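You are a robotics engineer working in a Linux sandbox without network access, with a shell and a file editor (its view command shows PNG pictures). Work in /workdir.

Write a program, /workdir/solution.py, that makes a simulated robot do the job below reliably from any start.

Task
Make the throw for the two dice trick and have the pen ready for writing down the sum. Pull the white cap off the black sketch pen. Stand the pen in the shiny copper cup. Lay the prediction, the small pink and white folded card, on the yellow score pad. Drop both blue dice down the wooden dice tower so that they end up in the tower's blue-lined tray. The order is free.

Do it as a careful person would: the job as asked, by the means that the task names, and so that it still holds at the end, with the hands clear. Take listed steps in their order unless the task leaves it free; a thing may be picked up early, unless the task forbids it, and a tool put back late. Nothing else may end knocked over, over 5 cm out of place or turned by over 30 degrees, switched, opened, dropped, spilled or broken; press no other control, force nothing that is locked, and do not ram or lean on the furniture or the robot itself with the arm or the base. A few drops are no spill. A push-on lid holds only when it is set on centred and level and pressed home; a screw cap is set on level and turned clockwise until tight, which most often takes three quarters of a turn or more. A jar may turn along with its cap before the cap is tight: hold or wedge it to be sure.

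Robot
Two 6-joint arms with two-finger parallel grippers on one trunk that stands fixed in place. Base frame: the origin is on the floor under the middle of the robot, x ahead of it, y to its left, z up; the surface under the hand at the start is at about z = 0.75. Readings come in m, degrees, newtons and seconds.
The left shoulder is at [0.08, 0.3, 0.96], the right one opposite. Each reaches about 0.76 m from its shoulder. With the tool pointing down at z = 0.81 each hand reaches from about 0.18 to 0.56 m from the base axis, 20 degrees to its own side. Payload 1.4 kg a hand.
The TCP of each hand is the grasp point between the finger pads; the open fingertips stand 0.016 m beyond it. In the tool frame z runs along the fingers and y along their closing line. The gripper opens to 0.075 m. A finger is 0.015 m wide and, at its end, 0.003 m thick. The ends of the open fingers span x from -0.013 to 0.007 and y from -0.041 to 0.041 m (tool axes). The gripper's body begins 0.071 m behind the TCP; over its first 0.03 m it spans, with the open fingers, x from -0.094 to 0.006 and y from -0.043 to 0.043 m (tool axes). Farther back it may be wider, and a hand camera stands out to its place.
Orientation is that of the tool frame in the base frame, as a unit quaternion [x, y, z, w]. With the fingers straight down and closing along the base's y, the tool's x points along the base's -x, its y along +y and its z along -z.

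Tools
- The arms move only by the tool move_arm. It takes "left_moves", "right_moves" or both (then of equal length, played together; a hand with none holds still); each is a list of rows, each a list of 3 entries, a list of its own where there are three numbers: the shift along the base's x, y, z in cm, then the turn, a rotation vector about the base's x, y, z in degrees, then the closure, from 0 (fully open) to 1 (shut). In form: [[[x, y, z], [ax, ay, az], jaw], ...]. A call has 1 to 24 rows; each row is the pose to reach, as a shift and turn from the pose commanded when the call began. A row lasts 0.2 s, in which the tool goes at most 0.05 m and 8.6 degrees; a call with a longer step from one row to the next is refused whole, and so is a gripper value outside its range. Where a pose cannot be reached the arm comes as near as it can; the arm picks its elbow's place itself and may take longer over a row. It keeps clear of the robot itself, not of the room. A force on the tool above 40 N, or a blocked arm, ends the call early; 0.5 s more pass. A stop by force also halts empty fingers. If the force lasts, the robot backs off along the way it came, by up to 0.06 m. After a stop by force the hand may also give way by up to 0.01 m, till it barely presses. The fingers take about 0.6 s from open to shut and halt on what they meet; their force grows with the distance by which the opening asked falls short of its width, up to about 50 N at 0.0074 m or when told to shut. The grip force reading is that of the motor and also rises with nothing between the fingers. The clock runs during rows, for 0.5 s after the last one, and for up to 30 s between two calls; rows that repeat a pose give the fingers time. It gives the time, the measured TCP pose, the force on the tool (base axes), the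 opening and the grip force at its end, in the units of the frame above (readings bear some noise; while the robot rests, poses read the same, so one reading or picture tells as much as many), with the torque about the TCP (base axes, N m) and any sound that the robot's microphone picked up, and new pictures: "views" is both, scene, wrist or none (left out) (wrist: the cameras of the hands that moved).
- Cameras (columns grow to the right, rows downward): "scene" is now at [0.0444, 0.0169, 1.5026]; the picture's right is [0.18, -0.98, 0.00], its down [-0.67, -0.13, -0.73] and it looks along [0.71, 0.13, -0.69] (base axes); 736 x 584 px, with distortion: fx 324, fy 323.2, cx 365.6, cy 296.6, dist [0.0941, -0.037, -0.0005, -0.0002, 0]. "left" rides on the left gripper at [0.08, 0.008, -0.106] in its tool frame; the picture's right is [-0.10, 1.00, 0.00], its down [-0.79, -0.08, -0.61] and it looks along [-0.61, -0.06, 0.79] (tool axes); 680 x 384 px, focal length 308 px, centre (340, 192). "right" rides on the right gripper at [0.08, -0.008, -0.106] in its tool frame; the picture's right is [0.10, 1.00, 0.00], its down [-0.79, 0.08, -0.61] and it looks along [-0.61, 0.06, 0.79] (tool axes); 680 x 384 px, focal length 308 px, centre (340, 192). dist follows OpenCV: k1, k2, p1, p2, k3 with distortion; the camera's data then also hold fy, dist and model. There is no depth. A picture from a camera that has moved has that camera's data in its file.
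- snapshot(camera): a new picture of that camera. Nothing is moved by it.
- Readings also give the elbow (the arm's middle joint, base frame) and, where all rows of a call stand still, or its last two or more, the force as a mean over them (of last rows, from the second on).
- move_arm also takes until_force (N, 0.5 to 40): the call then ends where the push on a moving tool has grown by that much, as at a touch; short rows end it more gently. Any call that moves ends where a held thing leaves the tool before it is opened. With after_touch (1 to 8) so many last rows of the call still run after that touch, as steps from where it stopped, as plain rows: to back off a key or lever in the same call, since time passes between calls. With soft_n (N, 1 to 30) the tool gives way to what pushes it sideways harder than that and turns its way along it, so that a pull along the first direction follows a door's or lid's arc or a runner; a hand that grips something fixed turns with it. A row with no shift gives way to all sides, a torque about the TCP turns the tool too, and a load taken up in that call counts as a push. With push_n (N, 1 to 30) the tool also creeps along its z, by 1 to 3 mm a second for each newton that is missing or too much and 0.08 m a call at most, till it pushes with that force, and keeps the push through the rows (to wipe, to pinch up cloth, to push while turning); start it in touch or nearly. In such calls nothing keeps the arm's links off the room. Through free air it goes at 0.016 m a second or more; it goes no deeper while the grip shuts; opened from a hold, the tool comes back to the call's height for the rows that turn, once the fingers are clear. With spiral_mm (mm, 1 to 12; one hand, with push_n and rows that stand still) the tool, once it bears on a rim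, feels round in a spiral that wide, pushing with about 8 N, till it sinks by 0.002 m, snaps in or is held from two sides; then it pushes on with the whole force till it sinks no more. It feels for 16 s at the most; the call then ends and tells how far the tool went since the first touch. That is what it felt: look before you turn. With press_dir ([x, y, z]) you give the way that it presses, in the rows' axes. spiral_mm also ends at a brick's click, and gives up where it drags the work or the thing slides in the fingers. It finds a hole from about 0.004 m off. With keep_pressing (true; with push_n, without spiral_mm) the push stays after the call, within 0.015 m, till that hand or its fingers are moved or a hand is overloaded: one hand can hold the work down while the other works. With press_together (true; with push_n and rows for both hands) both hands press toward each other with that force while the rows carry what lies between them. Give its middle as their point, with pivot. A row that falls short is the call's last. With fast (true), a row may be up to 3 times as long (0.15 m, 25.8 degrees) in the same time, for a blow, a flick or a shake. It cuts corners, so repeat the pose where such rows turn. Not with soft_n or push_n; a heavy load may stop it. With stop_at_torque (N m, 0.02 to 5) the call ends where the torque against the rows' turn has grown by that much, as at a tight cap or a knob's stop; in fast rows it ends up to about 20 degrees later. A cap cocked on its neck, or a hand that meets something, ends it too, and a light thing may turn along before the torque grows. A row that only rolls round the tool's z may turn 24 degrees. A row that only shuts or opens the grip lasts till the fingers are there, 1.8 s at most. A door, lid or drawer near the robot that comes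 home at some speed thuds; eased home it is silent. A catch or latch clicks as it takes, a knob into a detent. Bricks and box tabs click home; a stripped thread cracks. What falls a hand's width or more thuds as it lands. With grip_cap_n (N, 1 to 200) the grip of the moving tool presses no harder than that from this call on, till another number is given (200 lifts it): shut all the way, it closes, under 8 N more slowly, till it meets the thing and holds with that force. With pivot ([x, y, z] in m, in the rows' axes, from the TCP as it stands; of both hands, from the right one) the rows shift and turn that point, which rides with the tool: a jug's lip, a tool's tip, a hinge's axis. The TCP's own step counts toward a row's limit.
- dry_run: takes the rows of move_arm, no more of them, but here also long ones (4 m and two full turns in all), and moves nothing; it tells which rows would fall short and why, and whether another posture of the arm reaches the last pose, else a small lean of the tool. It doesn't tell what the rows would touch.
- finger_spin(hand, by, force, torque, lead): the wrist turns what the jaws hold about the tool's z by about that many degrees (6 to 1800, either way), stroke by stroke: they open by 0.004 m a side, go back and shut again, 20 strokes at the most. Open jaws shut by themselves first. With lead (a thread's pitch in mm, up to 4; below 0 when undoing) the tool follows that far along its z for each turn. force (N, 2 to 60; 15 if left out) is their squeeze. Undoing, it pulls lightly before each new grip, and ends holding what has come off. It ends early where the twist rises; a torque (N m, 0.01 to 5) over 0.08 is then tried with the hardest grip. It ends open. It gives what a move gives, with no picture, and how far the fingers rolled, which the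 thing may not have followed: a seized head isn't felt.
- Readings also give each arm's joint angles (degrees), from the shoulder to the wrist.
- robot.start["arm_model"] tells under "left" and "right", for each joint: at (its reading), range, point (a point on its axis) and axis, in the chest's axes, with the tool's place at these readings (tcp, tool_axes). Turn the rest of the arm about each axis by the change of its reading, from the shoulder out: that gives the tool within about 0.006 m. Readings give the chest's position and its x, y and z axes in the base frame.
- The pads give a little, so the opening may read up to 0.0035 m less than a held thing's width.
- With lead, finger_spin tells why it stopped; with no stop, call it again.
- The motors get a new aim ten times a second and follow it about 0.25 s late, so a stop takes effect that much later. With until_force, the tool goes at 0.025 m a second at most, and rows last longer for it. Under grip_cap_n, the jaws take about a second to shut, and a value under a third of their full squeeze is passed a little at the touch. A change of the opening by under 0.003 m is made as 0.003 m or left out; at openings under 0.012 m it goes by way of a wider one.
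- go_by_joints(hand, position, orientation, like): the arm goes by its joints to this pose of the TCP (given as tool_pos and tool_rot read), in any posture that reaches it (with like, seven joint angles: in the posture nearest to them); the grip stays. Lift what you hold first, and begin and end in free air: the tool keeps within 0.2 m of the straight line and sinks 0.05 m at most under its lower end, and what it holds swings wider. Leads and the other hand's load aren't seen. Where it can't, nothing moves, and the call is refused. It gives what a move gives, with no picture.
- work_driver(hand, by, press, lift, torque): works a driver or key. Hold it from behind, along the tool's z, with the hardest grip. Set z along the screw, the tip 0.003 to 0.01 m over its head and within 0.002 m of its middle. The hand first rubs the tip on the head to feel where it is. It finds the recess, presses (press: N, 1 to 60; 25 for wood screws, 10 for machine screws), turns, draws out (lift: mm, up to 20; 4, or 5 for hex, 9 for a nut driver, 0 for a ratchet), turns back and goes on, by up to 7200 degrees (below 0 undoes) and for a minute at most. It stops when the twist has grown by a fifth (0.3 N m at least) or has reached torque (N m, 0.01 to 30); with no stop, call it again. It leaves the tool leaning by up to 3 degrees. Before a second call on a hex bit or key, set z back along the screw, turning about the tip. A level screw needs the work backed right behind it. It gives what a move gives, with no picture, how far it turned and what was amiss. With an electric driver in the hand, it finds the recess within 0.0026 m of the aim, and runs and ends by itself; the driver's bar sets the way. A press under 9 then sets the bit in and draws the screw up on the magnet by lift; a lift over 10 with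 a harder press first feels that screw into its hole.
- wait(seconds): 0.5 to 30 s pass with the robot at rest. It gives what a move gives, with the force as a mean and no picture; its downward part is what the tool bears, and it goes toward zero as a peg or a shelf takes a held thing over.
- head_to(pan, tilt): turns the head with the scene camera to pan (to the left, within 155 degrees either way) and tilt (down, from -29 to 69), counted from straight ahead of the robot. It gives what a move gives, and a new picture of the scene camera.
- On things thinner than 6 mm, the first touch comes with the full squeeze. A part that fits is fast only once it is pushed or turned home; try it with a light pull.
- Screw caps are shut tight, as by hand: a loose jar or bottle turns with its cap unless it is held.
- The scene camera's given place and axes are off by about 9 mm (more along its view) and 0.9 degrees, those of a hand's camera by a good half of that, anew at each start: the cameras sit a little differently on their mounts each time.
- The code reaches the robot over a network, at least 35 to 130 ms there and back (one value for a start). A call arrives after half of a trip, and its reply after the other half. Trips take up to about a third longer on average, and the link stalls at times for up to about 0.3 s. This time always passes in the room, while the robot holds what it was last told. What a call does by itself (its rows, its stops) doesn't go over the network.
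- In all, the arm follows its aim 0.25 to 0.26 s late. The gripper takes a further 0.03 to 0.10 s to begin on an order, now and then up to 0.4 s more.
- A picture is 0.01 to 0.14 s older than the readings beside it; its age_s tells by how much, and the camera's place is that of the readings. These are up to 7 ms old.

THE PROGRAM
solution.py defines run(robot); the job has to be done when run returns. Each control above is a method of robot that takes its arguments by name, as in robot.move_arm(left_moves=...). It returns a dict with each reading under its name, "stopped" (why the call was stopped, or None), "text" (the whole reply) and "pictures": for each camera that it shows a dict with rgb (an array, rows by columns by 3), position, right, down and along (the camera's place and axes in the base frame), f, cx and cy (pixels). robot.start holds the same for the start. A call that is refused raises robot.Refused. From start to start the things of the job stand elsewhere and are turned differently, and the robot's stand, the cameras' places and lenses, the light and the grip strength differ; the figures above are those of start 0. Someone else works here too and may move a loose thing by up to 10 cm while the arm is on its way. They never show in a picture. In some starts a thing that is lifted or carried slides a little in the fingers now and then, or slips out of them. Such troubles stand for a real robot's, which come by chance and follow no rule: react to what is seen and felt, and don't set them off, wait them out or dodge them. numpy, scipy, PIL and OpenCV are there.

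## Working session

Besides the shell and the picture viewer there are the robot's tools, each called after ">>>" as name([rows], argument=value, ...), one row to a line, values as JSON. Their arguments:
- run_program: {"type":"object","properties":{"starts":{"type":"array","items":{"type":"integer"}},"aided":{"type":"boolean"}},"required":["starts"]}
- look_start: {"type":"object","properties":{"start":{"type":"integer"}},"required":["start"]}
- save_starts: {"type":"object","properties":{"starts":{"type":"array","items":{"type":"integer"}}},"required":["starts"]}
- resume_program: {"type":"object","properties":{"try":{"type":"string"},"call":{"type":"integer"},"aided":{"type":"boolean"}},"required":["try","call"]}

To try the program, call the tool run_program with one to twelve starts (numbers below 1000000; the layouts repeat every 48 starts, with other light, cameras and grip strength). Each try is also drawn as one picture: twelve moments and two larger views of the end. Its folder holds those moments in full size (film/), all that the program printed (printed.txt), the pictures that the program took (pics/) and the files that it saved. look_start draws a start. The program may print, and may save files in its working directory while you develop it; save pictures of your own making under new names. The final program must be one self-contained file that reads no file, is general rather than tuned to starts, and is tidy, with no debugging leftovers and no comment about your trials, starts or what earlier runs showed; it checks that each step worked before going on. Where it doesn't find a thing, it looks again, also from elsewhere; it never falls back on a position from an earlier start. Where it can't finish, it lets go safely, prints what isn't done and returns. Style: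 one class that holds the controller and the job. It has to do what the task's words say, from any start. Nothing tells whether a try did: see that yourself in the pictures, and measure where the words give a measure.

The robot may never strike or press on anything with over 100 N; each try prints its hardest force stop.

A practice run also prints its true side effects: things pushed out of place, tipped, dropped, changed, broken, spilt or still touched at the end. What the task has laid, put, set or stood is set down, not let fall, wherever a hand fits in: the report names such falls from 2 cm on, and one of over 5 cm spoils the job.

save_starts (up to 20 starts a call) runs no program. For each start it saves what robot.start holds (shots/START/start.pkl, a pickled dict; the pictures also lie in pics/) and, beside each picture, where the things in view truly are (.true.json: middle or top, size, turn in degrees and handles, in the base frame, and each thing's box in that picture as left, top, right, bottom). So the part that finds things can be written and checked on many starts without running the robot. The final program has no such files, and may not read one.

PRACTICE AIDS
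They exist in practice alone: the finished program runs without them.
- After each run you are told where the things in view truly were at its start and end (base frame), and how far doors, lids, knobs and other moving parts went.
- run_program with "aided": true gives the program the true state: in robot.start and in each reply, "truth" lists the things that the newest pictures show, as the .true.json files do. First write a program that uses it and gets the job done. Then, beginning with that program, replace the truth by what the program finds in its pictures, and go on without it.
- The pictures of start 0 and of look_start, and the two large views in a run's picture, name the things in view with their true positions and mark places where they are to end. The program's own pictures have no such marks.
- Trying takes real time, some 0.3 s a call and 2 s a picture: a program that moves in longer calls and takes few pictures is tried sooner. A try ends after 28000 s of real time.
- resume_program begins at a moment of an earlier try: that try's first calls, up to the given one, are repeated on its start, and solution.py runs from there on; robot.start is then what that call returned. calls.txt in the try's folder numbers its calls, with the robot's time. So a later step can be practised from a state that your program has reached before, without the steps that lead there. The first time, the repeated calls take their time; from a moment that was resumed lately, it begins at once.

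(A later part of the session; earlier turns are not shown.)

```bash
cd /workdir; cat src/a_head.py src/b_geom.py src/c_vision.py
```

```text
"""Two dice trick: dice down the tower, card on the pad, pen uncapped and stood in the cup.

The arms and cameras are only roughly calibrated, so every hand picture is matched against the
head camera's picture of the mottled table top. That refines a model of the joint and mount errors,
and all things and poses are then handled in one true frame (metres, degrees).
"""
from collections import Counter, namedtuple
from contextlib import suppress
from itertools import product

import cv2
import numpy as np
from scipy.optimize import least_squares
from scipy.sparse.csgraph import dijkstra
from scipy.spatial.distance import cdist
from scipy.spatial.transform import Rotation

HANDS = ("left", "right")
SIDE = {"left": 1, "right": -1}
TABLE = 0.75
MOST_STEPS, MOST_SETBACKS = 30, 8
UP = np.array([0.0, 0.0, 1.0])

# The arm: six joints, from the shoulder to the wrist.
UPPER_ARM, FOREARM, WRIST, ELBOW_BEND = 0.264, 0.2522, 0.074, 13.76
WRIST_TO_TCP = np.array([0.044, 0.0, 0.1663])
JOINT_LOW = np.array([-140.0, -84.0, 31.0, -85.0, 6.0, -114.0])
JOINT_HIGH = np.array([140.0, 114.0, 168.0, 85.0, 174.0, 114.0])
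JOINT_FRICTION = np.array([0.15, 0.6, 0.4, 0.25, 0.28, 0.28])
JOINT_PLAY = np.array([0.15, 0.12, 0.15, 0.25, 0.25, 0.3])
JOINT_SWEEP = np.radians([0.55, 0.55, 0.45, 0.25, 0.18, 0.11])
PARKED = np.array([-70.0, 4.0, 104.0, 66.0, 90.0, 0.0])
FULL_OPENING = 0.075
FINGERTIP = np.array([(0.006, 0.0, 0.0155), (-0.005, 0.0, 0.015)])
PINCH, PINCH_IN_AIR = np.array([0.001, 0.0, 0.01]), np.array([-0.001, 0.0, 0.006])
SIGHT = np.array([-0.42, 0.0, 0.91])
HOVER = 0.05
MARGIN = 0.004
TRUNK = [(np.array([0.0, 0.0, 0.8]), np.eye(3), np.array([0.155, 0.44, 0.065]), 0.0),
         (np.array([0.0, 0.0, 1.2]), np.eye(3), 0.4 * UP, 0.08)]

# Expected size of the calibration errors. Head: turn and shift of its camera. Each arm: joint
# zeros, sag under torque, play under gravity, turn and shift of its camera.
HEAD_ERROR = [0.6, 0.6, 0.6, 0.005, 0.005, 0.012]
ARM_ERROR = [0.8, 0.8, 0.8, 2.0, 2.0, 3.5, 0.05, 0.08, 0.3, 0.3, 0.15, 0.15,
             0.35, 0.35, 0.35, 0.0035, 0.0035, 0.007]
ERROR_SIZE = np.array(HEAD_ERROR + ARM_ERROR + ARM_ERROR)
ERROR_PART = {"scene": slice(0, 6), "left": slice(6, 24), "right": slice(24, 42)}

# The map of the table top.
MAP_CORNER, MAP_CELL, MAP_SHAPE = np.array([0.16, -0.72]), 0.002, (420, 720)
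CLUTTER_HEIGHT = 0.03

# The things. Like a pose of the TCP, a place is a point and axes; its point is level with the underside.
DIE = 0.018
CUP_RIM, CUP_FOOT, CUP_HEIGHT, CUP_FLOOR = 0.039, 0.022, 0.081, 0.004
PAD_HALF, PAD_BINDING, PAD_HEIGHT = (0.0525, 0.065), 0.018, 0.008
CARD_HALF, LEAF_LENGTH, LEAF_SLOPE = (0.022, 0.0145), 0.029, 60.0
PEN_LENGTH, PEN_RADIUS, BARREL_END = 0.128, 0.004, 0.104
CAP_LENGTH, CAP_RADIUS = 0.034, 0.005
TRAY_HALF, TRAY_HEIGHT, TRAY_FLOOR, TRAY_WALL = (0.056, 0.135), 0.03, 0.008, 0.008
SHAFT_MIDDLE, SHAFT_HALF, SHAFT_HEIGHT = 0.079, 0.048, 0.23
BAFFLE_END = np.array([0.0, 0.089, 0.18])


# ---------------------------------------------------------------------------- geometry

def rot_x(degrees):
    c, s = np.cos(np.radians(degrees)), np.sin(np.radians(degrees))
    return np.array([[1, 0, 0], [0, c, -s], [0, s, c]])


def rot_y(degrees):
    c, s = np.cos(np.radians(degrees)), np.sin(np.radians(degrees))
    return np.array([[c, 0, s], [0, 1, 0], [-s, 0, c]])


def rot_z(degrees):
    c, s = np.cos(np.radians(degrees)), np.sin(np.radians(degrees))
    return np.array([[c, -s, 0], [s, c, 0], [0, 0, 1]])


def rot_vector(vector):
    return cv2.Rodrigues(np.radians(vector))[0]


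def turn_between(before, after):
    """Rotation vector, in degrees about the base's axes, from one orientation to another."""
    return Rotation.from_matrix(after @ before.T).as_rotvec(degrees=True)


def wrap(degrees, period=360.0):
    return (degrees + period / 2) % period - period / 2


def heading_of(vector):
    return np.degrees(np.arctan2(vector[1], vector[0]))


def length(vector):
    return float(np.linalg.norm(vector))


def placed(pose, points):
    return points @ pose[1].T + pose[0]


def chain(outer, inner):
    return placed(outer, inner[0]), outer[1] @ inner[1]


def undo(pose):
    return -pose[0] @ pose[1], pose[1].T


def raised(pose, rise):
    return pose[0] + rise * UP, pose[1]


def drawn_back(pose, stroke):
    """A pose of the TCP shifted level, against the way that the fingers point."""
    return pose[0] - stroke * rot_z(heading_of(pose[1][:, 2]))[:, 0], pose[1]


def lying(point, heading, level=TABLE):
    return np.array([point[0], point[1], level]), rot_z(heading)


def first(option):
    return option[0]


def tool_axes(heading, tilt=0.0, roll=0.0):
    """Fingers tilted from straight down toward a heading; unrolled, they close level."""
    return rot_z(heading) @ rot_y(180.0 - tilt) @ rot_z(roll)


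def arm_base(hand):
    return np.array([0.06, 0.3 * SIDE[hand], 0.96])


def range_from(hand, point):
    return length((point[:2] - arm_base(hand)[:2]))


def nearer_hand(point):
    return min(HANDS, key=lambda hand: range_from(hand, point))


def bearing_from(hand, point):
    return heading_of(point[:2] - arm_base(hand)[:2])


def arm_chain(hand, joints):
    """Shoulder, elbow, the two wrist joints, the axis of the second, the TCP and the tool's axes."""
    side = SIDE[hand]
    swing = rot_z(-side * joints[0])
    shoulder = arm_base(hand) + 0.02 * swing[:, 0]
    elbow = shoulder + UPPER_ARM * swing @ rot_y(joints[1])[:, 2]
    pitch_joint = elbow + FOREARM * swing @ rot_y(joints[1] + joints[2] - ELBOW_BEND)[:, 2]
    pitched = swing @ rot_y(joints[1] + joints[2] + joints[3])
    yaw_joint = pitch_joint + WRIST * pitched[:, 2]
    axes = pitched @ rot_x(-side * (joints[4] - 90.0)) @ rot_z(-side * joints[5])
    return shoulder, elbow, pitch_joint, yaw_joint, -pitched[:, 0], yaw_joint + axes @ WRIST_TO_TCP, axes


def forward(hand, joints):
    return arm_chain(hand, joints)[-2:]


def inverse(hand, position, axes):
    """The joint angles for a pose of the TCP, or None where it is out of reach."""
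    side = SIDE[hand]
    wrist = position - axes @ WRIST_TO_TCP - arm_base(hand)
    swing = heading_of(wrist)
    local = rot_z(-swing) @ axes
    pitch = np.degrees(np.arctan2(local[0, 2], local[2, 2])) % 360
    yaw = -np.degrees(np.arcsin(np.clip(local[1, 2], -1, 1)))
    roll = heading_of((rot_y(pitch) @ rot_x(yaw)).T @ local[:, 0])
    out = np.hypot(wrist[0], wrist[1]) - 0.02 - WRIST * np.sin(np.radians(pitch))
    up = wrist[2] - WRIST * np.cos(np.radians(pitch))
    cosine = (out ** 2 + up ** 2 - UPPER_ARM ** 2 - FOREARM ** 2) / (2 * UPPER_ARM * FOREARM)
    if abs(cosine) > 1:
        return None
    bend = np.arccos(cosine)
    lift = np.degrees(np.arctan2(out, up) - np.arctan2(FOREARM * np.sin(bend), UPPER_ARM + FOREARM * cosine))
    elbow = np.degrees(bend) + ELBOW_BEND
    return np.array([-side * swing, lift, elbow, pitch - lift - elbow, 90.0 - side * yaw, -side * roll])


def solve(hand, position, axes):
    """The joint angles for a pose of the TCP, or None where they would leave their ranges."""
    joints = inverse(hand, position, axes)
    return joints if joints is not None and (JOINT_LOW < joints).all() and (joints < JOINT_HIGH).all() else None


def gravity_torques(hand, joints):
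    """Rough torque of the arm's weight on the shoulder, the elbow and the first two wrist joints."""
    shoulder, elbow, pitch_joint, yaw_joint, yaw_axis, _, axes = arm_chain(hand, joints)
    centres = np.array([(shoulder + elbow) / 2, (elbow + pitch_joint) / 2, (pitch_joint + yaw_joint) / 2,
                        yaw_joint, yaw_joint + 0.06 * axes[:, 2]])
    weights = np.array([14.0, 10.0, 4.5, 4.0, 6.0])
    pitch_axis = rot_z(-SIDE[hand] * joints[0])[:, 1]
    hinges = ((shoulder, pitch_axis, 0), (elbow, pitch_axis, 1), (pitch_joint, pitch_axis, 2),
              (yaw_joint, SIDE[hand] * yaw_axis, 4))
    levers = [(weights[link:] @ (centres[link:] - point), axis) for point, axis, link in hinges]
    return np.array([lever[0] * axis[1] - lever[1] * axis[0] for lever, axis in levers])


def joint_errors(errors, torques):
    """How far the joints truly stand from their readings."""
    offsets = errors[:6].copy()
    offsets[1:5] += (errors[6:10] + [0.04, 0.06, 0.15, 0.15]) * torques
    offsets[3:5] += (errors[10:12] + 0.1) * np.tanh(torques[2:] / 0.05)
    return offsets


def box(low, high):
    return np.array(list(product(*zip(low, high))), float)


def ring(radius, height, count=20):
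    angles = np.linspace(0, 2 * np.pi, count, endpoint=False)
    return np.stack([radius * np.cos(angles), radius * np.sin(angles), np.full(count, height)], axis=1)


def finger_solids(opening):
    """Convex pieces of the fingers and the gripper's body, in the tool frame."""
    tip = [(6, 0, 15.5), (6, 3, 15.5), (-4, 0, 15), (-4, 3, 15)]
    waist = [(6, 0, -10), (6, 7.3, -10), (-29.5, 0, -10)]
    root = [(6, 23.5, -50), (6, 25, -70), (6, 0, -70), (-70, 0, -50), (-94, 0, -60), (-94, 25, -60)]
    solids = [(np.array(piece) / 1000 + [0, opening / 2, 0]) * [1, side, 1]
              for side in (1, -1) for piece in (tip + waist, waist + root)]
    return solids + [box((-0.094, -0.05, -0.09), (0.006, 0.05, -0.064))]


def hand_spheres(opening, mount):
    """Spheres (x, y, z, radius) that cover the hand and its camera, in the tool frame."""
    finger = np.array([(5, 1.5, 14, 2), (-7, 1.5, 13, 3), (2, 3, 0, 4), (0, 5, -15, 6), (-2, 9, -32, 9),
                       (-5, 13, -55, 12), (-17, 3, 0, 4), (-28, 4, -15, 6), (-42, 7, -34, 9),
                       (-62, 10, -52, 11), (-84, 13, -65, 12), (-35, 13, -58, 13)]) / 1000
    finger = finger + [0, opening / 2, 0, 0]
    rail = [(x, y, -0.078, 0.016) for x in (-0.008, -0.044, -0.08) for y in (-0.03, 0.0, 0.03)]
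    motors = [(-0.044, 0, -0.11, 0.032), (-0.044, 0, -0.165, 0.034), (-0.08, 0, -0.10, 0.018)]
    stalk = [(x, 0, -0.116, 0.008) for x in (0.0, 0.025, 0.05, 0.07)]
    camera = mount[0] + box((-0.011, -0.011, -0.023), (0.011, 0.011, -0.001)) @ mount[1]
    return np.vstack([finger, finger * [1, -1, 1, 1], rail, motors, stalk, np.c_[camera, np.full(8, 0.002)]])


def arm_spheres(hand, joints, on_hand):
    """Spheres that cover the arm from the elbow on, in the base frame; those on the hand come first."""
    _, elbow, pitch_joint, yaw_joint, yaw_axis, position, axes = arm_chain(hand, joints)
    links = [(*(yaw_joint + 0.055 * yaw_axis), 0.04), (*pitch_joint, 0.045), (*elbow, 0.055)]
    links += [(*(elbow + share * (pitch_joint - elbow)), 0.042) for share in (0.25, 0.5, 0.75)]
    return np.vstack([np.c_[on_hand[:, :3] @ axes.T + position, on_hand[:, 3]], links])


def arm_solids(hand, joints):
    """Convex solids that cover the arm up to the gripper's body, in the base frame."""
    shoulder, elbow, pitch_joint, yaw_joint, yaw_axis, *pose = arm_chain(hand, joints)
    ball = np.vstack([ring(0.7, -0.7, 8), ring(1, 0, 12), ring(0.7, 0.7, 8), UP, -UP])
    links = ((shoulder, elbow, 0.07), (elbow, pitch_joint, 0.06), (pitch_joint, yaw_joint + 0.055 * yaw_axis, 0.052))
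    on_hand = (box((-0.1, -0.045, -0.21), (0.0, 0.045, -0.08)), box((0.0, -0.025, -0.14), (0.105, 0.025, -0.095)))
    return ([np.vstack([start + radius * ball, end + radius * ball]) for start, end, radius in links] +
            [placed(pose, solid) for solid in on_hand])


def solid_distance(solid, points):
    """Distance of points from a block: centre, axes, half sizes and the radius round its z axis."""
    centre, axes, half, radius = solid
    beyond = np.abs((points - centre) @ axes) - half
    flat = np.linalg.norm(np.maximum(beyond[:, :2], 0), axis=1) + np.minimum(beyond[:, :2].max(axis=1), 0) - radius
    return np.hypot(np.maximum(flat, 0), np.maximum(beyond[:, 2], 0)) + np.minimum(np.maximum(flat, beyond[:, 2]), 0)


# ---------------------------------------------------------------------------- pictures

def ramp(values, low, high):
    return np.clip((values - low) / (high - low), 0, 1)


def disc(radius):
    return cv2.getStructuringElement(cv2.MORPH_ELLIPSE, (2 * radius + 1,) * 2)


def make_view(picture, zoom=1):
    """A picture without lens distortion, split into log colour ratios and brightness."""
    lens = np.array([[picture["f"], 0, picture["cx"]], [0, picture.get("fy", picture["f"]), picture["cy"]], [0, 0, 1]])
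    rgb = np.asarray(picture["rgb"], np.float32)
    zoomed = np.diag([zoom, zoom, 1.0]) @ lens
    if zoom != 1 or "dist" in picture:
        size = (rgb.shape[1] * zoom, rgb.shape[0] * zoom)
        maps = cv2.initUndistortRectifyMap(lens, np.array(picture.get("dist", [0.0] * 5), float), None, zoomed,
                                           size, cv2.CV_32FC1)
        rgb = cv2.remap(rgb, *maps, cv2.INTER_LINEAR)
    smooth = cv2.GaussianBlur(rgb, (0, 0), 0.9) + 4
    return {"lens": zoomed, "red": np.log(smooth[..., 0] / smooth[..., 1]), "light": smooth[..., 1].copy(),
            "warm": np.log(smooth[..., 1] / smooth[..., 2]), "colours": {}, "grounds": {}, "zoom": zoom,
            "valid": np.ones(rgb.shape[:2], np.float32), "at": np.array(picture["position"], float),
            "axes": np.array([picture["right"], picture["down"], picture["along"]], float)}


def project(view, points):
    seen = (points - view["at"]) @ view["axes"].T @ view["lens"].T
    return seen[..., :2] / np.maximum(seen[..., 2:], 0.005)


def sight_lines(view, pixels):
    """Directions, in the camera's own axes, through pixels."""
    return np.c_[pixels, np.ones(len(pixels))] @ np.linalg.inv(view["lens"]).T


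def onto_level(at, directions, height):
    return at + directions * (height - at[2]) / np.minimum(directions[:, 2:], -1e-3)


def map_points(cells):
    return np.c_[MAP_CORNER + MAP_CELL * np.asarray(cells, float), np.full(len(cells), TABLE)]


def map_range(point):
    """The distance of each cell of the map from a point."""
    rows, columns = np.ogrid[:MAP_SHAPE[0], :MAP_SHAPE[1]]
    row, column = (point[:2] - MAP_CORNER) / MAP_CELL
    return np.hypot(rows - row, columns - column) * MAP_CELL


def map_distance(taken):
    """The distance of each cell of the map from the nearest one that is taken."""
    return cv2.distanceTransform(np.uint8(~taken), cv2.DIST_L2, 5).clip(0, 500) * MAP_CELL


def map_cells(points):
    cells = np.rint((np.atleast_2d(points)[:, :2] - MAP_CORNER) / MAP_CELL).astype(int)
    return tuple(np.clip(cells, 0, np.array(MAP_SHAPE) - 1).T)


def to_map(view, image, height=TABLE):
    """An image laid flat on a level plane: rows run along x, columns along y."""
    plane = np.array([[0, MAP_CELL, MAP_CORNER[0]], [MAP_CELL, 0, MAP_CORNER[1]], [0, 0, height]])
    plane[:, 2] -= view["at"]
    warp = view["lens"] @ view["axes"] @ plane
    flat = cv2.warpPerspective(image, warp, MAP_SHAPE[::-1], flags=cv2.INTER_LINEAR | cv2.WARP_INVERSE_MAP)
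    rows, columns = np.ogrid[:MAP_SHAPE[0], :MAP_SHAPE[1]]
    return flat * (warp[2, 0] * columns + warp[2, 1] * rows + warp[2, 2] > 0.02)


def paint(image, view, solids, value, margin=0):
    """Draws the outlines of convex solids, filled, into an image."""
    for solid in solids:
        ahead = solid[(solid - view["at"]) @ view["axes"][2] > 0.01]
        if len(ahead):
            hull = cv2.convexHull(np.clip(project(view, ahead), -4000, 4000).astype(np.int32))
            cv2.fillConvexPoly(image, hull, value)
            cv2.polylines(image, [hull], True, value, 2 * margin + 1)
    return image


def bare_table(view):
    red, warm = view["red"], view["warm"]
    bare = (red > 0.24) & (red + warm < 1.3) & (warm > -0.3) & (warm < np.minimum(1.2 * red - 0.1, 0.45))
    return bare.astype(np.float32) * view["valid"]


def table_points(view):
    """Points all over the table top: the convex hull of the largest stretch of its colour."""
    bare = cv2.morphologyEx(bare_table(view).astype(np.uint8), cv2.MORPH_OPEN, np.ones((13, 13)))
    outline = max(cv2.findContours(bare, cv2.RETR_EXTERNAL, cv2.CHAIN_APPROX_SIMPLE)[0], key=cv2.contourArea)
    inside = cv2.fillConvexPoly(np.zeros_like(bare), cv2.convexHull(outline), 1)
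    pixels = np.argwhere(inside[::6, ::6])[:, ::-1] * 6
    return onto_level(view["at"], sight_lines(view, pixels) @ view["axes"], TABLE)


def table_pattern(view, farthest=2.0):
    """The table top's mottling on the map, with even contrast, and where it is known."""
    known = to_map(view, cv2.erode(bare_table(view), np.ones((9, 9)))) > 0.99
    known = (known & (map_range(view["at"]) < farthest)).astype(np.float32)
    red = to_map(view, view["red"]).astype(np.float32)

    def local_mean(image, size):
        return cv2.GaussianBlur(image * known, (0, 0), size) / (cv2.GaussianBlur(known, (0, 0), size) + 1e-3)

    detail = local_mean(red, 1.2) - local_mean(red, 4.5)
    return np.clip(detail / (local_mean(np.abs(detail), 8) + 0.003), -2.5, 2.5) * known, known


def match_patches(seen, reference, reach, most=70, half=14):
    """Map cells of patches of one table pattern, and where they lie in another."""
    (pattern, known), (target, target_known) = seen, reference
    size, border = 2 * half + 1, half + reach
    usable = (cv2.blur(known, (size, size)) > 0.7) & (cv2.blur(target_known, (size, size)) > 0.5)
    target = np.pad(target, border)
    cells = np.argwhere(usable[half:-half:6, half:-half:6]) * 6 + half
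    sources, found = [], []
    for row, column in cells[np.random.default_rng(0).permutation(len(cells))[:most]]:
        fit = cv2.matchTemplate(target[row:row + 2 * border + 1, column:column + 2 * border + 1],
                                pattern[row - half:row + half + 1, column - half:column + half + 1],
                                cv2.TM_CCOEFF_NORMED)
        i, j = np.unravel_index(fit.argmax(), fit.shape)
        if fit[i, j] > 0.4 and 0 < min(i, j) and max(i, j) < 2 * reach:
            peak = [(a - c) / (2 * min(a - 2 * b + c, -1e-6)) for a, b, c in (fit[i - 1:i + 2, j], fit[i, j - 1:j + 2])]
            sources.append((row, column))
            found.append((row + i - reach + peak[0], column + j - reach + peak[1]))
    return np.array(sources, float), np.array(found, float)


def agreeing_matches(sources, found, tolerance):
    """Only the matches that one view of a plane explains."""
    if len(sources) < 10:
        return [], []
    _, agree = cv2.findHomography(sources, found, cv2.RANSAC, tolerance)
    agree = np.zeros(len(sources), bool) if agree is None else agree.ravel() > 0
    if agree.sum() < max(10, 0.3 * len(sources)):
        return [], []
    return map_points(sources[agree]), map_points(found[agree])


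def climb(score, start, steps, rounds=4):
    """Pattern search for a high score; returns the score and its place."""
    best, steps = np.array(start, float), np.array(steps, float)
    top, tried = score(best), set()
    moves = [move for move in product(*[(1, -1, 0) if step else (0,) for step in steps]) if 0 < np.abs(move).sum() < 3]
    for _ in range(rounds):
        for _ in range(12):
            before = top
            for move in moves:
                trial = best + move * steps
                if (key := tuple(trial.round(7))) not in tried and (value := score(trial)) > top:
                    top, best = value, trial
                tried.add(key)
            if top == before:
                break
        steps = steps / 2
    return top, best


def sample(image, pixels):
    pixels = np.asarray(pixels, np.float32).reshape(-1, 1, 2)
    return cv2.remap(image, pixels, None, cv2.INTER_LINEAR, borderMode=cv2.BORDER_REPLICATE)[:, 0]


def camera_shift(views, mount):
    """How far a hand's camera sits from its given place, from the outline of the open fingers, and how clear that is."""
    corners = np.array([(6, 21.3, -45), (6, 7.3, -10), (6, 5.4, 0), (6, 3.4, 12), (6, 1.5, 15.5), (2, 0, 15.3),
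                        (-4, 0, 14), (-15, 0, 4), (-29, 0, -9.5)]) / 1000 + [0, FULL_OPENING / 2, 0]
    stations = np.linspace(0, len(corners) - 1, 57)
    outline = np.stack([np.interp(stations, np.arange(len(corners)), corners[:, k]) for k in range(3)], axis=1)
    images = [np.dstack([view["red"], view["warm"], 0.3 * np.log(view["light"])]) for view in views]

    def contrast(shift, gap):
        steps = []
        for side in (1, -1):
            edge = project({"at": mount[0] + shift, "axes": mount[1], "lens": views[0]["lens"]}, outline * [1, side, 1])
            along = np.gradient(edge, axis=0)
            outward = gap * along[:, ::-1] * [-1, 1] / np.linalg.norm(along, axis=1, keepdims=True)
            steps += [sample(image, edge + outward) - sample(image, edge - outward) for image in images]
        return np.tanh(np.linalg.norm(steps, axis=-1) / 0.35).mean()

    grid = np.array(list(product(range(-5, 6), range(-5, 6), range(-4, 5)))) * [0.0025, 0.0025, 0.006] @ mount[1]
    shift = max(grid, key=lambda s: contrast(s, 5.0))
    axes = mount[1] * [[1], [1], [3]]
    for gap, step in ((4.0, 0.001), (1.8, 0.0005)):
        quality, more = climb(lambda s: contrast(shift + s @ axes, gap), np.zeros(3), [step] * 3)
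        shift = shift + more @ axes
    return shift, quality
```

```bash
cd /workdir; cat src/d_things.py
```

```text
# ---------------------------------------------------------------------------- things

def block(half, low, high, middle=(0.0, 0.0)):
    return box((-half[0], -half[1], low), (half[0], half[1], high)) + [*middle, 0.0]


def rod(start, end, radius):
    """A round rod that lies along x."""
    return np.vstack([ring(radius, x, 8)[:, ::-1] for x in (start, end)]) + CAP_RADIUS * UP


HINGE = np.array([(-CARD_HALF[0], -CARD_HALF[1], 0.001), (CARD_HALF[0], -CARD_HALF[1], 0.001)])
CARD = [block(CARD_HALF, 0, 0.001),
        np.vstack([HINGE, HINGE + LEAF_LENGTH * rot_x(LEAF_SLOPE)[:, 1], HINGE + 0.026 * rot_x(45)[:, 1]])]
CUBE = block((DIE / 2, DIE / 2), 0, DIE)
THROW = CUBE + TRAY_FLOOR * UP
TOWER = [block((SHAFT_HALF, SHAFT_HALF), 0, SHAFT_HEIGHT, (0, SHAFT_MIDDLE)), block(TRAY_HALF, 0, TRAY_HEIGHT)]
OPEN_TOWER = [block((SHAFT_HALF, SHAFT_HALF), 0, BAFFLE_END[2], (0, SHAFT_MIDDLE)), TOWER[1]] + [
    block((SHAFT_HALF, 0.001), 0, SHAFT_HEIGHT - 0.004, (0, SHAFT_HALF - 0.003)) @ rot_z(turn) + [0, SHAFT_MIDDLE, 0]
    for turn in range(0, 360, 90)]
LINING = block((TRAY_HALF[0] - TRAY_WALL, 0.07), 0.018, 0.018, (0, -0.055))
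CUP = np.vstack([ring(CUP_FOOT, 0), ring(CUP_RIM, CUP_HEIGHT)])
PAD = block((PAD_HALF[0], PAD_HALF[1] + PAD_BINDING), 0, PAD_HEIGHT)
BARREL, PLUG = rod(0, PEN_LENGTH, PEN_RADIUS), rod(0, 0.005, PEN_RADIUS)
CAP = rod(-CAP_LENGTH / 2, CAP_LENGTH / 2, CAP_RADIUS)
CAP_ON = rod(BARREL_END, BARREL_END + CAP_LENGTH, CAP_RADIUS)
PEN = np.vstack([BARREL[:8], CAP_ON[8:]])

# body: its convex solids. parts: solids, colour and weight of what is matched in pictures. period: the turn
# after which it looks the same. mark: what stands out best. least: the likeness from which it counts as found.
Kind = namedtuple("Kind", "body parts period mark shade least")
KINDS = {
    "tower": Kind(TOWER, [(TOWER, "tower", 0.8), ([LINING], "lining", 0.2)], 360, TOWER[0], "wood", 0.45),
    "cup": Kind([CUP], [([ring(CUP_RIM, CUP_HEIGHT)], "copper", 1)], 0, block((0.03, 0.03), CUP_HEIGHT, CUP_HEIGHT),
                "copper", 0.5),
    "pad": Kind([PAD], [([block(PAD_HALF, 0, PAD_HEIGHT)], "white", 1)], 180, block((0.06, 0.06), 0, 0), "white", 0.65),
    "die": Kind([CUBE], [([CUBE], "blue", 1)], 90, block((DIE / 2, DIE / 2), DIE / 2, DIE / 2), "blue", 0.45),
    "pen": Kind([PEN], [([PEN], "thin", 0.6), ([CAP_ON], "ivory", 0.4)], 360, PEN, "thin", 0.45),
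    "barrel": Kind([BARREL], [([BARREL], "thin", 0.8), ([PLUG], "ivory", 0.2)], 360, BARREL, "thin", 0.45),
    "card": Kind(CARD, [(CARD, "pale", 1)], 360, block((0.017, 0.017), 0.01, 0.01), "pale", 0.58),
    "cap": Kind([CAP], [([CAP], "ivory", 1)], 180, CAP, "ivory", 0.55),
    "throw": Kind([THROW], [([THROW], "spotted", 1)], 90, block((DIE / 2, DIE / 2), DIE, DIE), "spotted", 0.2),
}
DICE = ("first die", "second die")


def kind_of(name):
    return KINDS[name.split()[-1]]


def body_of(name, place):
    return [placed(place, solid) for solid in kind_of(name).body]


def middle_of(name, place):
    return placed(place, kind_of(name).mark.mean(axis=0))


def bounds(name, place):
    """Blocks that cover a thing; the tower's mouth is left open."""
    if name == "cup":
        return [(placed(place, (share - 1 / 6) * CUP_HEIGHT * UP), place[1], CUP_HEIGHT / 6 * UP,
                 CUP_FOOT + share * (CUP_RIM - CUP_FOOT)) for share in (1 / 3, 2 / 3, 1)]
    return [(placed(place, (solid.min(axis=0) + solid.max(axis=0)) / 2), place[1], np.ptp(solid, axis=0) / 2, 0.0)
            for solid in (OPEN_TOWER if name == "tower" else kind_of(name).body)]


def ground(view, name):
    """A channel of a view as it would be with nothing on the table."""
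    if name not in view["grounds"]:
        bare = bare_table(view)
        small = [cv2.resize(image, None, fx=0.125, fy=0.125, interpolation=cv2.INTER_AREA)
                 for image in (view[name] * bare, bare)]
        total, weight = (cv2.GaussianBlur(image, (0, 0), 3) + 0.02 * cv2.GaussianBlur(image, (0, 0), 12) +
                         1e-4 * (image.mean() + 1e-3) for image in small)
        view["grounds"][name] = cv2.resize(total / weight, bare.shape[::-1])
    return view["grounds"][name]


def off_median(image):
    """How far each pixel, of values from -1 to 7, lies above the median of its neighbourhood."""
    small = cv2.resize(image, None, fx=0.5, fy=0.5, interpolation=cv2.INTER_AREA)
    median = cv2.medianBlur(np.uint8(np.clip(32 * small + 32.5, 0, 255)), 27)
    return image - cv2.resize(median.astype(np.float32) / 32 - 1, image.shape[::-1])


def colour(view, name):
    """How well each pixel has a named colour, from 0 to 1."""
    red, warm, light = view["red"], view["warm"], view["light"]
    halo = disc(view["zoom"])
    recipes = {
        "grey": lambda: ramp(red / ground(view, "red"), 0.85, 0.5) * ramp(red + warm, -0.6, -0.3),
        "gain": lambda: light / ground(view, "light"),
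        "pale": lambda: cv2.erode(colour(view, "grey") * ramp(colour(view, "gain"), 0.9, 1.3), halo),
        "white": lambda: cv2.erode(colour(view, "grey") * ramp(colour(view, "gain"), 1.3, 1.9), halo),
        "dull": lambda: ramp(off_median(red), -0.08, -0.22),
        "thin": lambda: np.maximum(colour(view, "dull"), ramp(np.abs(off_median(np.log(light))), 0.25, 0.5)),
        "ivory": lambda: cv2.erode(ramp(off_median(np.log(light)), 0.25, 0.6) * ramp(red, 0.4, 0.25), halo),
        "lining": lambda: ramp(red + warm, 0.1, -0.3),
        "blue": lambda: cv2.morphologyEx(colour(view, "lining"), cv2.MORPH_CLOSE, np.ones((5, 5))),
        "pips": lambda: ramp(cv2.morphologyEx(np.log(light), cv2.MORPH_TOPHAT, disc(4)), 0.12, 0.3) * colour(view, "blue"),
        "spotted": lambda: cv2.erode(cv2.dilate(colour(view, "pips"), disc(6)), disc(3)),
        "copper": lambda: ramp(red + warm - ground(view, "red") - ground(view, "warm"), 0.2, 0.55) * ramp(red, 0.4, 0.6),
        "wood": lambda: ramp(warm - red - ground(view, "warm") + ground(view, "red"), 0.1, 0.25) * ramp(red, 0.06, 0.14),
        "tower": lambda: np.maximum(colour(view, "wood"), ramp(red + warm, 0.3, 0.0) * ramp(colour(view, "gain"), 2, 1.5)),
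    }
    if name not in view["colours"]:
        view["colours"][name] = recipes[name]().astype(np.float32)
    return view["colours"][name]


def evidence(view, solids, name, unsure=()):
    """A colour's vote and the share that can be seen, within the outlines of convex solids and round them."""
    outlines = [project(view, solid) for solid in solids]
    corners = np.vstack(outlines)
    band = int(np.clip(0.25 * np.sqrt(cv2.contourArea(cv2.convexHull(corners.astype(np.float32)))), 4, 18))
    low, high = corners.min(axis=0).astype(int) - band - 1, corners.max(axis=0).astype(int) + band + 2
    start, end = np.maximum(low, 0), np.minimum(high, view["valid"].shape[::-1])
    if (end <= start).any() or (high - low).max() > 1200:
        return np.zeros((2, 2))
    inside, around = np.zeros((2, *(high - low)[::-1]), np.uint8)
    for outline in outlines:
        hull = cv2.convexHull(np.rint((outline - low) * 16).astype(np.int32))
        cv2.fillConvexPoly(inside, hull, 255, cv2.LINE_AA, 4)
        cv2.polylines(around, [hull], True, 255, 2 * band, cv2.LINE_AA, 4)
    around = cv2.subtract(around, inside)
    for solid in unsure:
        cv2.fillConvexPoly(around, cv2.convexHull(np.rint(project(view, solid) - low).astype(np.int32)), 0)
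    window = np.s_[start[1]:end[1], start[0]:end[0]]
    crop = np.s_[start[1] - low[1]:end[1] - low[1], start[0] - low[0]:end[0] - low[0]]
    valid = view["valid"][window]
    vote = (colour(view, name)[window] - 0.5) * valid
    return np.array([[np.vdot(image, mask[crop].astype(np.float32)) / (cv2.sumElems(mask)[0] + 1) for image in (vote, valid)]
                     for mask in (inside, around)])


def likeness(name, place, views, sharpness=2):
    """From 0 to 1: how well a thing's colours fill its outline and, with some `sharpness`, end at it."""
    unsure, total = body_of(name, place) if name == "cup" else [], 0.0
    for solids, shade, weight in kind_of(name).parts:
        votes = sum(evidence(view, [placed(place, solid) for solid in solids], shade, unsure) for view in views)
        fill, spill = votes[:, 0] / np.maximum(votes[:, 1], 0.5)
        total += weight * (0.5 + fill) * (0.5 - spill) ** sharpness
    return total


def share_seen(name, place, views):
    return max(evidence(view, body_of(name, place), "gain")[0, 1] for view in views)


def fit_place(name, views, middle, headings=None, level=TABLE):
    """The best likeness and place of a thing whose mark lies near a point."""
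    kind = kind_of(name)
    size, centre = np.ptp(kind.mark, axis=0)[:2], kind.mark.mean(axis=0)
    steps = np.r_[size / 4, np.clip(12 * size.min() / size.max(), 3, 12) * (kind.period > 0)]

    def improve(place, steps, rounds):
        def varied(values):
            return chain(place, lying(centre + [*values[:2], 0] - rot_z(values[2]) @ centre, values[2], 0.0))

        quality, values = climb(lambda values: likeness(name, varied(values), views), np.zeros(3), steps, rounds)
        return quality, varied(values)

    headings = np.arange(0, max(kind.period, 1), 30) if headings is None else headings
    rough = [improve(lying(middle - rot_z(heading) @ centre, heading, level), steps * [1, 1, 0], 2) for heading in headings]
    return max((improve(place, steps, 5) for _, place in sorted(rough, key=first)[-3:]), key=first)


def find(name, views, region, count=3):
    """Likenesses and places of what looks like a thing in a region of the map."""
    kind = kind_of(name)
    half = np.ptp(kind.mark, axis=0)[:2] / 2 / MAP_CELL
    reach = int(1.8 * half.max()) + 4
    grid = np.stack(np.mgrid[-reach:reach + 1, -reach:reach + 1], axis=-1)
    turns = [0] if half[0] == half[1] else np.arange(0, 180, 25 * half[1] / half[0] + 4)
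    low, high = TABLE + kind.mark[:, 2].min(), TABLE + kind.mark[:, 2].max()
    flat = np.mean([np.minimum(to_map(view, shade * view["valid"], low), 1 - to_map(view, (1 - shade) * view["valid"], high))
                    for view in views for shade in [colour(view, kind.shade)]], axis=0)
    answers = []
    for turn in turns:
        beyond = (np.abs(grid @ rot_z(turn)[:2, :2]) - half).max(axis=-1)
        inside, around = beyond < 0, (beyond > 1) & (beyond < 3 + 0.6 * half.min())
        answers.append(cv2.filter2D(flat, -1, (inside / inside.sum() - around / around.sum()).astype(np.float32)))
    best, found = np.max(answers, axis=0) * region, []
    while len(found) < count and best.max() > 0.12:
        cell = np.unravel_index(best.argmax(), best.shape)
        turn, middle = turns[np.argmax([answer[cell] for answer in answers])], map_points([cell])[0]
        found.append(fit_place(name, views, middle, np.arange(turn, turn + kind.period, 180) if len(turns) > 1 else None))
        best[map_range(middle) < 0.008 + 1.4 * half.max() * MAP_CELL] = 0
    return found


# ---------------------------------------------------------------------------- grasps

def pinch(point, heading, tilt, floor=None):
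    """The pose of the TCP, in a thing's frame, with the fingertips round a point and `floor` above its underside."""
    axes = tool_axes(heading, tilt)
    position = np.array(point, float) - axes @ (PINCH_IN_AIR if floor is None else PINCH)
    if floor is not None:
        position[2] = floor - (FINGERTIP @ axes.T)[:, 2].min()
    return position, axes


# Costs and grasps. The card is taken by the faces of its raised leaf, the pen with the fingertips on the table.
TILTS = (0, 15, 30, 42, 52)
DIE_GRASPS = [((wrap(heading, 90) / 20) ** 2 + tilt / 60, pinch((0, 0, DIE / 2), heading, tilt, 0.002))
              for heading in range(0, 360, 15) for tilt in TILTS if heading % 90 != 45]
CARD_GRASPS = [(abs(tilt) / 60, pinch((0, 0, 0.018), heading, tilt, 0.007))
               for heading in (0, 180) for tilt in (-30, -15) + TILTS]
PEN_GRASPS = [(tilt / 60, pinch((0.06, 0, PEN_RADIUS), heading, tilt, -0.002)) for heading in (0, 180) for tilt in TILTS]
BUTT_GRASPS = [(abs(tilt - 40) / 20, pinch((0.024, 0, PEN_RADIUS), 0, tilt, -0.002)) for tilt in (35, 40, 48)]
CAP_GRASP = pinch((BARREL_END + 0.021, 0, CAP_RADIUS), 180, 52)
CAP_SEAT = np.array([BARREL_END + CAP_LENGTH / 2, 0.0, 0.0]), np.eye(3)
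TIP_GRASP = pinch((BARREL_END - 0.012, 0, CAP_RADIUS), 180, 55)
NO_LOAD = np.zeros((0, 4))
OPENINGS = {"die": 0.05, "card": 0.048, "pen": 0.036, "barrel": 0.036, "cap": 0.03}
HELD_WIDTHS = {"die": (0.012, 0.027), "card": (0.004, 0.014), "pen": (0.003, 0.011), "barrel": (0.003, 0.011),
               "cap": (0.004, 0.013)}
DROP_OPENING = 0.03
RAKE_TIP = np.array([0.012, 0.0, -0.005])
STROKES = (0.07, 0.04, 0.025)
PULLS = (0.07, 0.1)


def opening_for(name):
    return OPENINGS[name.split()[-1]]


def load_spheres(name, grasp):
    """Spheres that mark out a held thing, in the tool frame."""
    points = np.vstack(kind_of(name).body)
    corners = box(points.min(axis=0), points.max(axis=0))
    centres = placed(undo(grasp), np.vstack([corners, (corners + corners.mean(axis=0)) / 2]))
    return np.c_[centres, np.full(len(centres), 0.001)]


def hardship(hand, pose, clearance, rise):
    """How awkward it is to come down onto a pose; infinite where it can't be done."""
    postures = []
    for step in {0.0, rise}:
        postures.append(solve(hand, *raised(pose, step)))
        if postures[-1] is None:
            return np.inf
    gap, slack = min(map(clearance, postures)), np.minimum(postures - JOINT_LOW, JOINT_HIGH - postures).min()
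    return np.inf if gap < 0.002 else 3 * ramp(gap, 0.025, 0.0) ** 2 + ramp(slack, 15, 0)
```

```bash
cd /workdir; cat src/e_core.py
```

```text
class DiceTrick:
    """Controls the robot and does the job."""

    def __init__(self, robot):
        self.robot = robot
        self.reading = robot.start
        self.random = np.random.default_rng(0)
        self.errors = np.zeros(len(ERROR_SIZE))
        self.certainty = np.diag(1 / ERROR_SIZE)
        self.play = {hand: np.zeros(6) for hand in HANDS}
        self.aim = {hand: self.read_joints(hand) for hand in HANDS}
        self.closure = {hand: 0.0 for hand in HANDS}
        self.given_mount = {hand: self.read_mount(hand) for hand in HANDS}
        self.given_head = self.backdrop = self.table = None
        self.table_top = self.work_area = self.room = self.clutter = None
        self.places, self.held = {}, {}
        self.doubts = []
        self.capped = True
        self.delivered = Counter()
        self.parts = {"both dice down the tower, into its tray": (self.dice_are_thrown, self.throw_die),
                      "the card on the pad": (self.card_is_laid, self.lay_card),
                      "the cap off the pen and the pen in the cup": (self.pen_is_stood, self.stand_pen)}
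        self.part, self.done = None, {}
        self.setbacks, self.past_setbacks = 0, Counter()

    # ------------------------------------------------------------------------ calibration

    def read_joints(self, hand):
        return np.delete(np.array(self.reading[hand + "_joint angles"], float), 2)

    def read_mount(self, hand):
        picture = self.reading["pictures"][hand]
        axes = Rotation.from_quat(self.reading[hand + "_tool_rot"]).as_matrix()
        return ((np.array(picture["position"]) - self.reading[hand + "_tool_pos"]) @ axes,
                np.array([picture["right"], picture["down"], picture["along"]]) @ axes)

    def opening(self, hand):
        return self.reading[hand + "_width"]

    def holds(self, hand):
        return self.opening(hand) > 0.002

    def offsets(self, hand, joints):
        return joint_errors(self.errors[ERROR_PART[hand]], gravity_torques(hand, joints)) + self.play[hand]

    def joints(self, hand):
        read = self.read_joints(hand)
        return read + self.offsets(hand, read)

    def pose(self, hand):
        return forward(hand, self.joints(hand))

    def mount(self, hand):
        """Place and axes of a hand's camera in the tool frame."""
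        errors, (at, axes) = self.errors[ERROR_PART[hand]], self.given_mount[hand]
        return at + errors[15:] @ axes, axes @ rot_vector(errors[12:15]).T

    def camera(self, name):
        """Place and axes of a camera in the base frame."""
        if name == "scene":
            errors, (at, axes) = self.errors[ERROR_PART[name]], self.given_head
            return {"at": at + errors[3:] @ axes, "axes": axes @ rot_vector(errors[:3]).T}
        (position, tool), (at, axes) = self.pose(name), self.mount(name)
        return {"at": position + tool @ at, "axes": axes @ tool.T}

    def refine(self, hand, misfit):
        """Fits the errors, and the present play of one arm, to a measurement and to all earlier ones.

        Returns the square root of the errors' information matrix with the measurement in it.
        """
        before, sizes = self.errors.copy(), np.r_[JOINT_PLAY, ERROR_SIZE]

        def residuals(values):
            self.play[hand], self.errors = np.split(values * sizes, [6])
            play = np.sign(values[:6]) * np.sqrt(4 * np.log1p(values[:6] ** 2 / 4))
            return np.r_[play, self.certainty @ (self.errors - before), misfit()]

        fit = least_squares(residuals, np.r_[np.zeros(6), before] / sizes, method="lm", xtol=1e-4, ftol=1e-4)
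        residuals(fit.x)
        return np.linalg.qr(fit.jac / sizes, mode="r")[6:, 6:]

    def calibrate_mount(self, hand, views):
        """Measures the camera's place on the hand from pictures of the open fingers."""
        given, axes = self.given_mount[hand][0], self.mount(hand)[1]
        shift, quality = camera_shift(views, (given, axes))
        if quality > 0.45:
            seen, noise = axes @ (given + shift), [0.0004, 0.0004, 0.0015]
            self.certainty = self.refine(hand, lambda: (self.mount(hand)[1] @ self.mount(hand)[0] - seen) / noise)

    def register(self, hand, view):
        """Refines the calibration by laying a hand's picture of the table over the head's."""
        before = self.errors.copy()
        for reach, tolerance in ((32, 4.0), (6, 1.2)):
            view.update(self.camera(hand))
            self.backdrop.update(self.camera("scene"))
            seen, known = agreeing_matches(*match_patches(table_pattern(view, 0.42), table_pattern(self.backdrop), reach),
                                           tolerance)
            self.errors = before
            if not len(seen):
                continue
            lines = {hand: (seen - view["at"]) @ view["axes"].T,
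                     "scene": (known - self.backdrop["at"]) @ self.backdrop["axes"].T}
            noise = np.sqrt(len(seen) / 10) * (0.0007 + 0.004 * np.linalg.norm(seen - view["at"], axis=1))[:, None]

            def misfit():
                ends = [onto_level(camera["at"], lines[name] @ camera["axes"], TABLE)
                        for name in lines for camera in [self.camera(name)]]
                return ((ends[0] - ends[1])[:, :2] / noise).ravel()

            certainty = self.refine(hand, misfit)
        if len(seen) and length(np.r_[self.certainty @ (self.errors - before), self.play[hand] / JOINT_PLAY]) < 7:
            self.certainty = certainty
        else:
            self.errors, self.play[hand] = before, np.zeros(6)
        view.update(self.camera(hand))

    def prepare(self):
        """Clears the head's sight of the table and calibrates the cameras and arms against one another."""
        for hand in HANDS:
            self.drive(hand, [solve(hand, np.array([0.27, 0.3 * SIDE[hand], 0.93]), tool_axes(0)), PARKED])
        self.reading = self.robot.head_to(pan=0, tilt=55)
        self.backdrop = make_view(self.reading["pictures"]["scene"], 2)
        self.given_head = self.backdrop["at"], self.backdrop["axes"]
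        self.table = table_points(self.backdrop)
        parked, self.reading = self.reading, self.robot.start
        views = {hand: [self.hand_view(hand)] for hand in HANDS}
        self.reading = parked
        self.survey()
        for hand in HANDS:
            for point in ((0.45, 0.0), (0.65, 0.12 * SIDE[hand])):
                if self.go_to_see(hand, lying(point, 0)[0]):
                    views[hand].append(self.look(hand))
            self.calibrate_mount(hand, views[hand])
        self.backdrop.update(self.camera("scene"))
        self.table = table_points(self.backdrop)

    # ------------------------------------------------------------------------ seeing

    def mask_robot(self, view, own=None):
        """Leaves only that part of a view valid which shows the table, or things in front of it."""
        view["valid"] = paint(np.zeros_like(view["valid"]), view, [self.table], 1)
        for hand in HANDS:
            fingers = [placed(self.pose(hand), solid) for solid in finger_solids(self.opening(hand))]
            paint(view["valid"], view, fingers + ([] if hand == own else arm_solids(hand, self.joints(hand))), 0, 5)
        return view

    def hand_view(self, hand, calibrate=True):
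        """The latest picture of a hand's camera, with its true pose."""
        view = self.mask_robot({**make_view(self.reading["pictures"][hand]), **self.camera(hand)}, hand)
        if calibrate:
            self.register(hand, view)
        return self.mask_robot(view, hand)

    def look(self, hand, calibrate=True):
        self.send(hand, [self.aim[hand]] * 2, views="wrist")
        return self.hand_view(hand, calibrate)

    def look_ahead(self):
        picture = self.robot.snapshot(camera="scene")["pictures"]["scene"]
        return self.mask_robot({**make_view(picture, 2), **self.camera("scene")})

    def in_hand(self, hand):
        return chain(self.pose(hand), undo(self.held[hand][1]))

    def without_others(self, name, views):
        """The views with every other known thing blanked out; a die is seen on the pad, too."""
        things = {**self.places, **{held[0]: self.in_hand(hand) for hand, held in self.held.items()}}
        spared = (name, "pad") if kind_of(name).shade in ("blue", "pale", "copper", "wood") else (name,)
        solids = [solid for other, place in things.items() if other not in spared for solid in body_of(other, place)]
        return [{**view, "valid": paint(view["valid"].copy(), view, solids, 0, 5)} for view in views]

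    def note(self, name, place):
        """Keeps a thing's place; what the head saw there is no unknown clutter."""
        self.places[name] = place
        self.backdrop.update(self.camera("scene"))
        shadow = paint(np.zeros_like(self.backdrop["valid"]), self.backdrop, body_of(name, place), 1, 16)
        self.clutter &= to_map(self.backdrop, shadow) == 0

    def locate(self, name, views, turns=(0,)):
        """Finds a thing in views, near its last place and `turns` from it if it has one; tells whether it did."""
        views, last = self.without_others(name, views), self.places.get(name)
        region = self.table_top if name in DICE else self.work_area
        if last is None:
            fits = find(name, views, region, 4)
        else:
            middle = middle_of(name, last)
            fits = [(quality - 0.1, place) for quality, place in find(name, views, region & (map_range(middle) < 0.15), 2)]
            fits.append(fit_place(name, views, middle, heading_of(last[1][:, 0]) + np.array(turns)))
        fits = [(quality - 0.08 * sum(kind is kind_of(name) and length(point - middle_of(name, place)) < 0.03
                                      for kind, point in self.doubts), place) for quality, place in fits]
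        quality, place = max(fits, key=first, default=(0, None))
        if quality > kind_of(name).least:
            self.note(name, place)
        return quality > kind_of(name).least

    def survey(self):
        """Finds all things afresh with the arms out of the way; what the head can't see keeps its place."""
        for hand in HANDS:
            self.park(hand)
        view, known, self.places = self.look_ahead(), self.places, {}
        bare, seen = to_map(view, bare_table(view)) > 0.5, to_map(view, view["valid"]) > 0.5
        taken = cv2.morphologyEx(np.uint8(seen & ~bare), cv2.MORPH_OPEN, np.ones((3, 3))) > 0
        self.room = map_distance(taken | ~seen)
        self.table_top = map_distance(~seen) > 0.012
        self.work_area = (map_distance(~seen) > 0.02) & (map_range(np.array([0.35, 0.0])) < 0.57)
        self.clutter = cv2.morphologyEx(cv2.morphologyEx(np.uint8(taken), cv2.MORPH_CLOSE, np.ones((9, 9))),
                                        cv2.MORPH_OPEN, np.ones((7, 7))) > 0
        for name in ("tower", "cup", "pad", *DICE, *(["pen"] if self.capped else ["barrel", "cap"]), "card"):
            if not self.locate(name, [view]) and name in known:
                is_double = name in DICE and any(length(known[name][0] - place[0]) < 0.03 for place in self.places.values())
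                if not is_double and share_seen(name, known[name], self.without_others(name, [view])) < 0.6:
                    self.note(name, known[name])
        return view

    def go_to_see(self, hand, point):
        """Brings a hand's camera to where it has a clear sight of a point, if there is such a place."""
        solids = [solid for solid in self.obstacles() if solid_distance(solid, point[None])[0] > 0]
        options = []
        for swing, tilt, distance in product(range(-75, 76, 25), (-15, 0, 15, 30), (0.26, 0.32, 0.4)):
            heading = bearing_from(hand, point) + swing
            axes = tool_axes(heading, tilt)
            camera = point - distance * axes @ SIGHT
            position = camera - axes @ self.mount(hand)[0]
            hidden = any(solid_distance(solid, np.linspace(point, camera, 12)[1:]).min() < 0.012 for solid in solids)
            if position[2] > TABLE + CUP_HEIGHT + 0.03:
                glare = max(np.sin(np.radians(heading)), 0) * (tilt + 25) / 30
                options.append((8 * distance + abs(tilt) / 30 + abs(swing) / 90 + glare + 3 * hidden, (position, axes)))
        pose = self.easiest(hand, options, self.clearance_test(hand, spare=0.02), 0.0)[1]
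        if pose is not None:
            self.travel(hand, pose)
        return pose is not None

    def watch(self, hand, name, calibrate=True, turns=(0,)):
        """Looks with a hand and the head; renews the place of a thing and of any other that has been moved.

        Returns the views if the thing was made out; raises where it is plainly gone.
        """
        views = [self.look(hand, calibrate), self.look_ahead()]

        def is_faint(other, sharpness):
            place, clear = self.places[other], self.without_others(other, views)
            return share_seen(other, place, clear) > 0.5 and likeness(other, place, clear, sharpness) < 0.3

        for other in list(self.places):
            if other != name and is_faint(other, 2):
                self.locate(other, views)
        if self.locate(name, views, turns):
            return views
        if is_faint(name, 0):
            self.doubt(name)
        return []

    def doubt(self, name):
        self.doubts.append((kind_of(name), middle_of(name, self.places.pop(name))))
        raise RuntimeError(f"the {name} is not where it was seen")

    def has_stayed(self, hand, name):
        """A last look from close by: tells whether a thing is still where the hand is going for it."""
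        before = self.places[name]
        self.watch(hand, name, calibrate=False)
        after = self.places[name]
        turn = wrap(heading_of(after[1][:, 0]) - heading_of(before[1][:, 0]), 180) if name in ("card", "pen", "barrel") else 0
        stayed = length(middle_of(name, after) - middle_of(name, before)) < (0.015 if name != "tower" else 0.02) and abs(turn) < 25
        if stayed:
            self.places[name] = before
        return stayed

    def need(self, *names):
        """Searches with the hands' cameras for things that the head doesn't find."""
        spots = [np.array([x, y, TABLE]) for y in (0.36, 0.1, -0.16, -0.42) for x in ((0.42, 0.66) if y in (0.36, -0.16) else (0.68, 0.42))]
        spots = [point for kind, point in self.doubts[-1:]] + spots
        for spot in spots:
            missing, hand = [name for name in names if name not in self.places], nearer_hand(spot)
            if not missing:
                return
            if self.go_to_see(hand, spot):
                view = self.look(hand)
                for name in missing:
                    self.locate(name, [view])
        for name in names:
            if name not in self.places:
                self.setbacks += MOST_SETBACKS // 2
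                raise RuntimeError(f"the {name} is nowhere to be seen")
```

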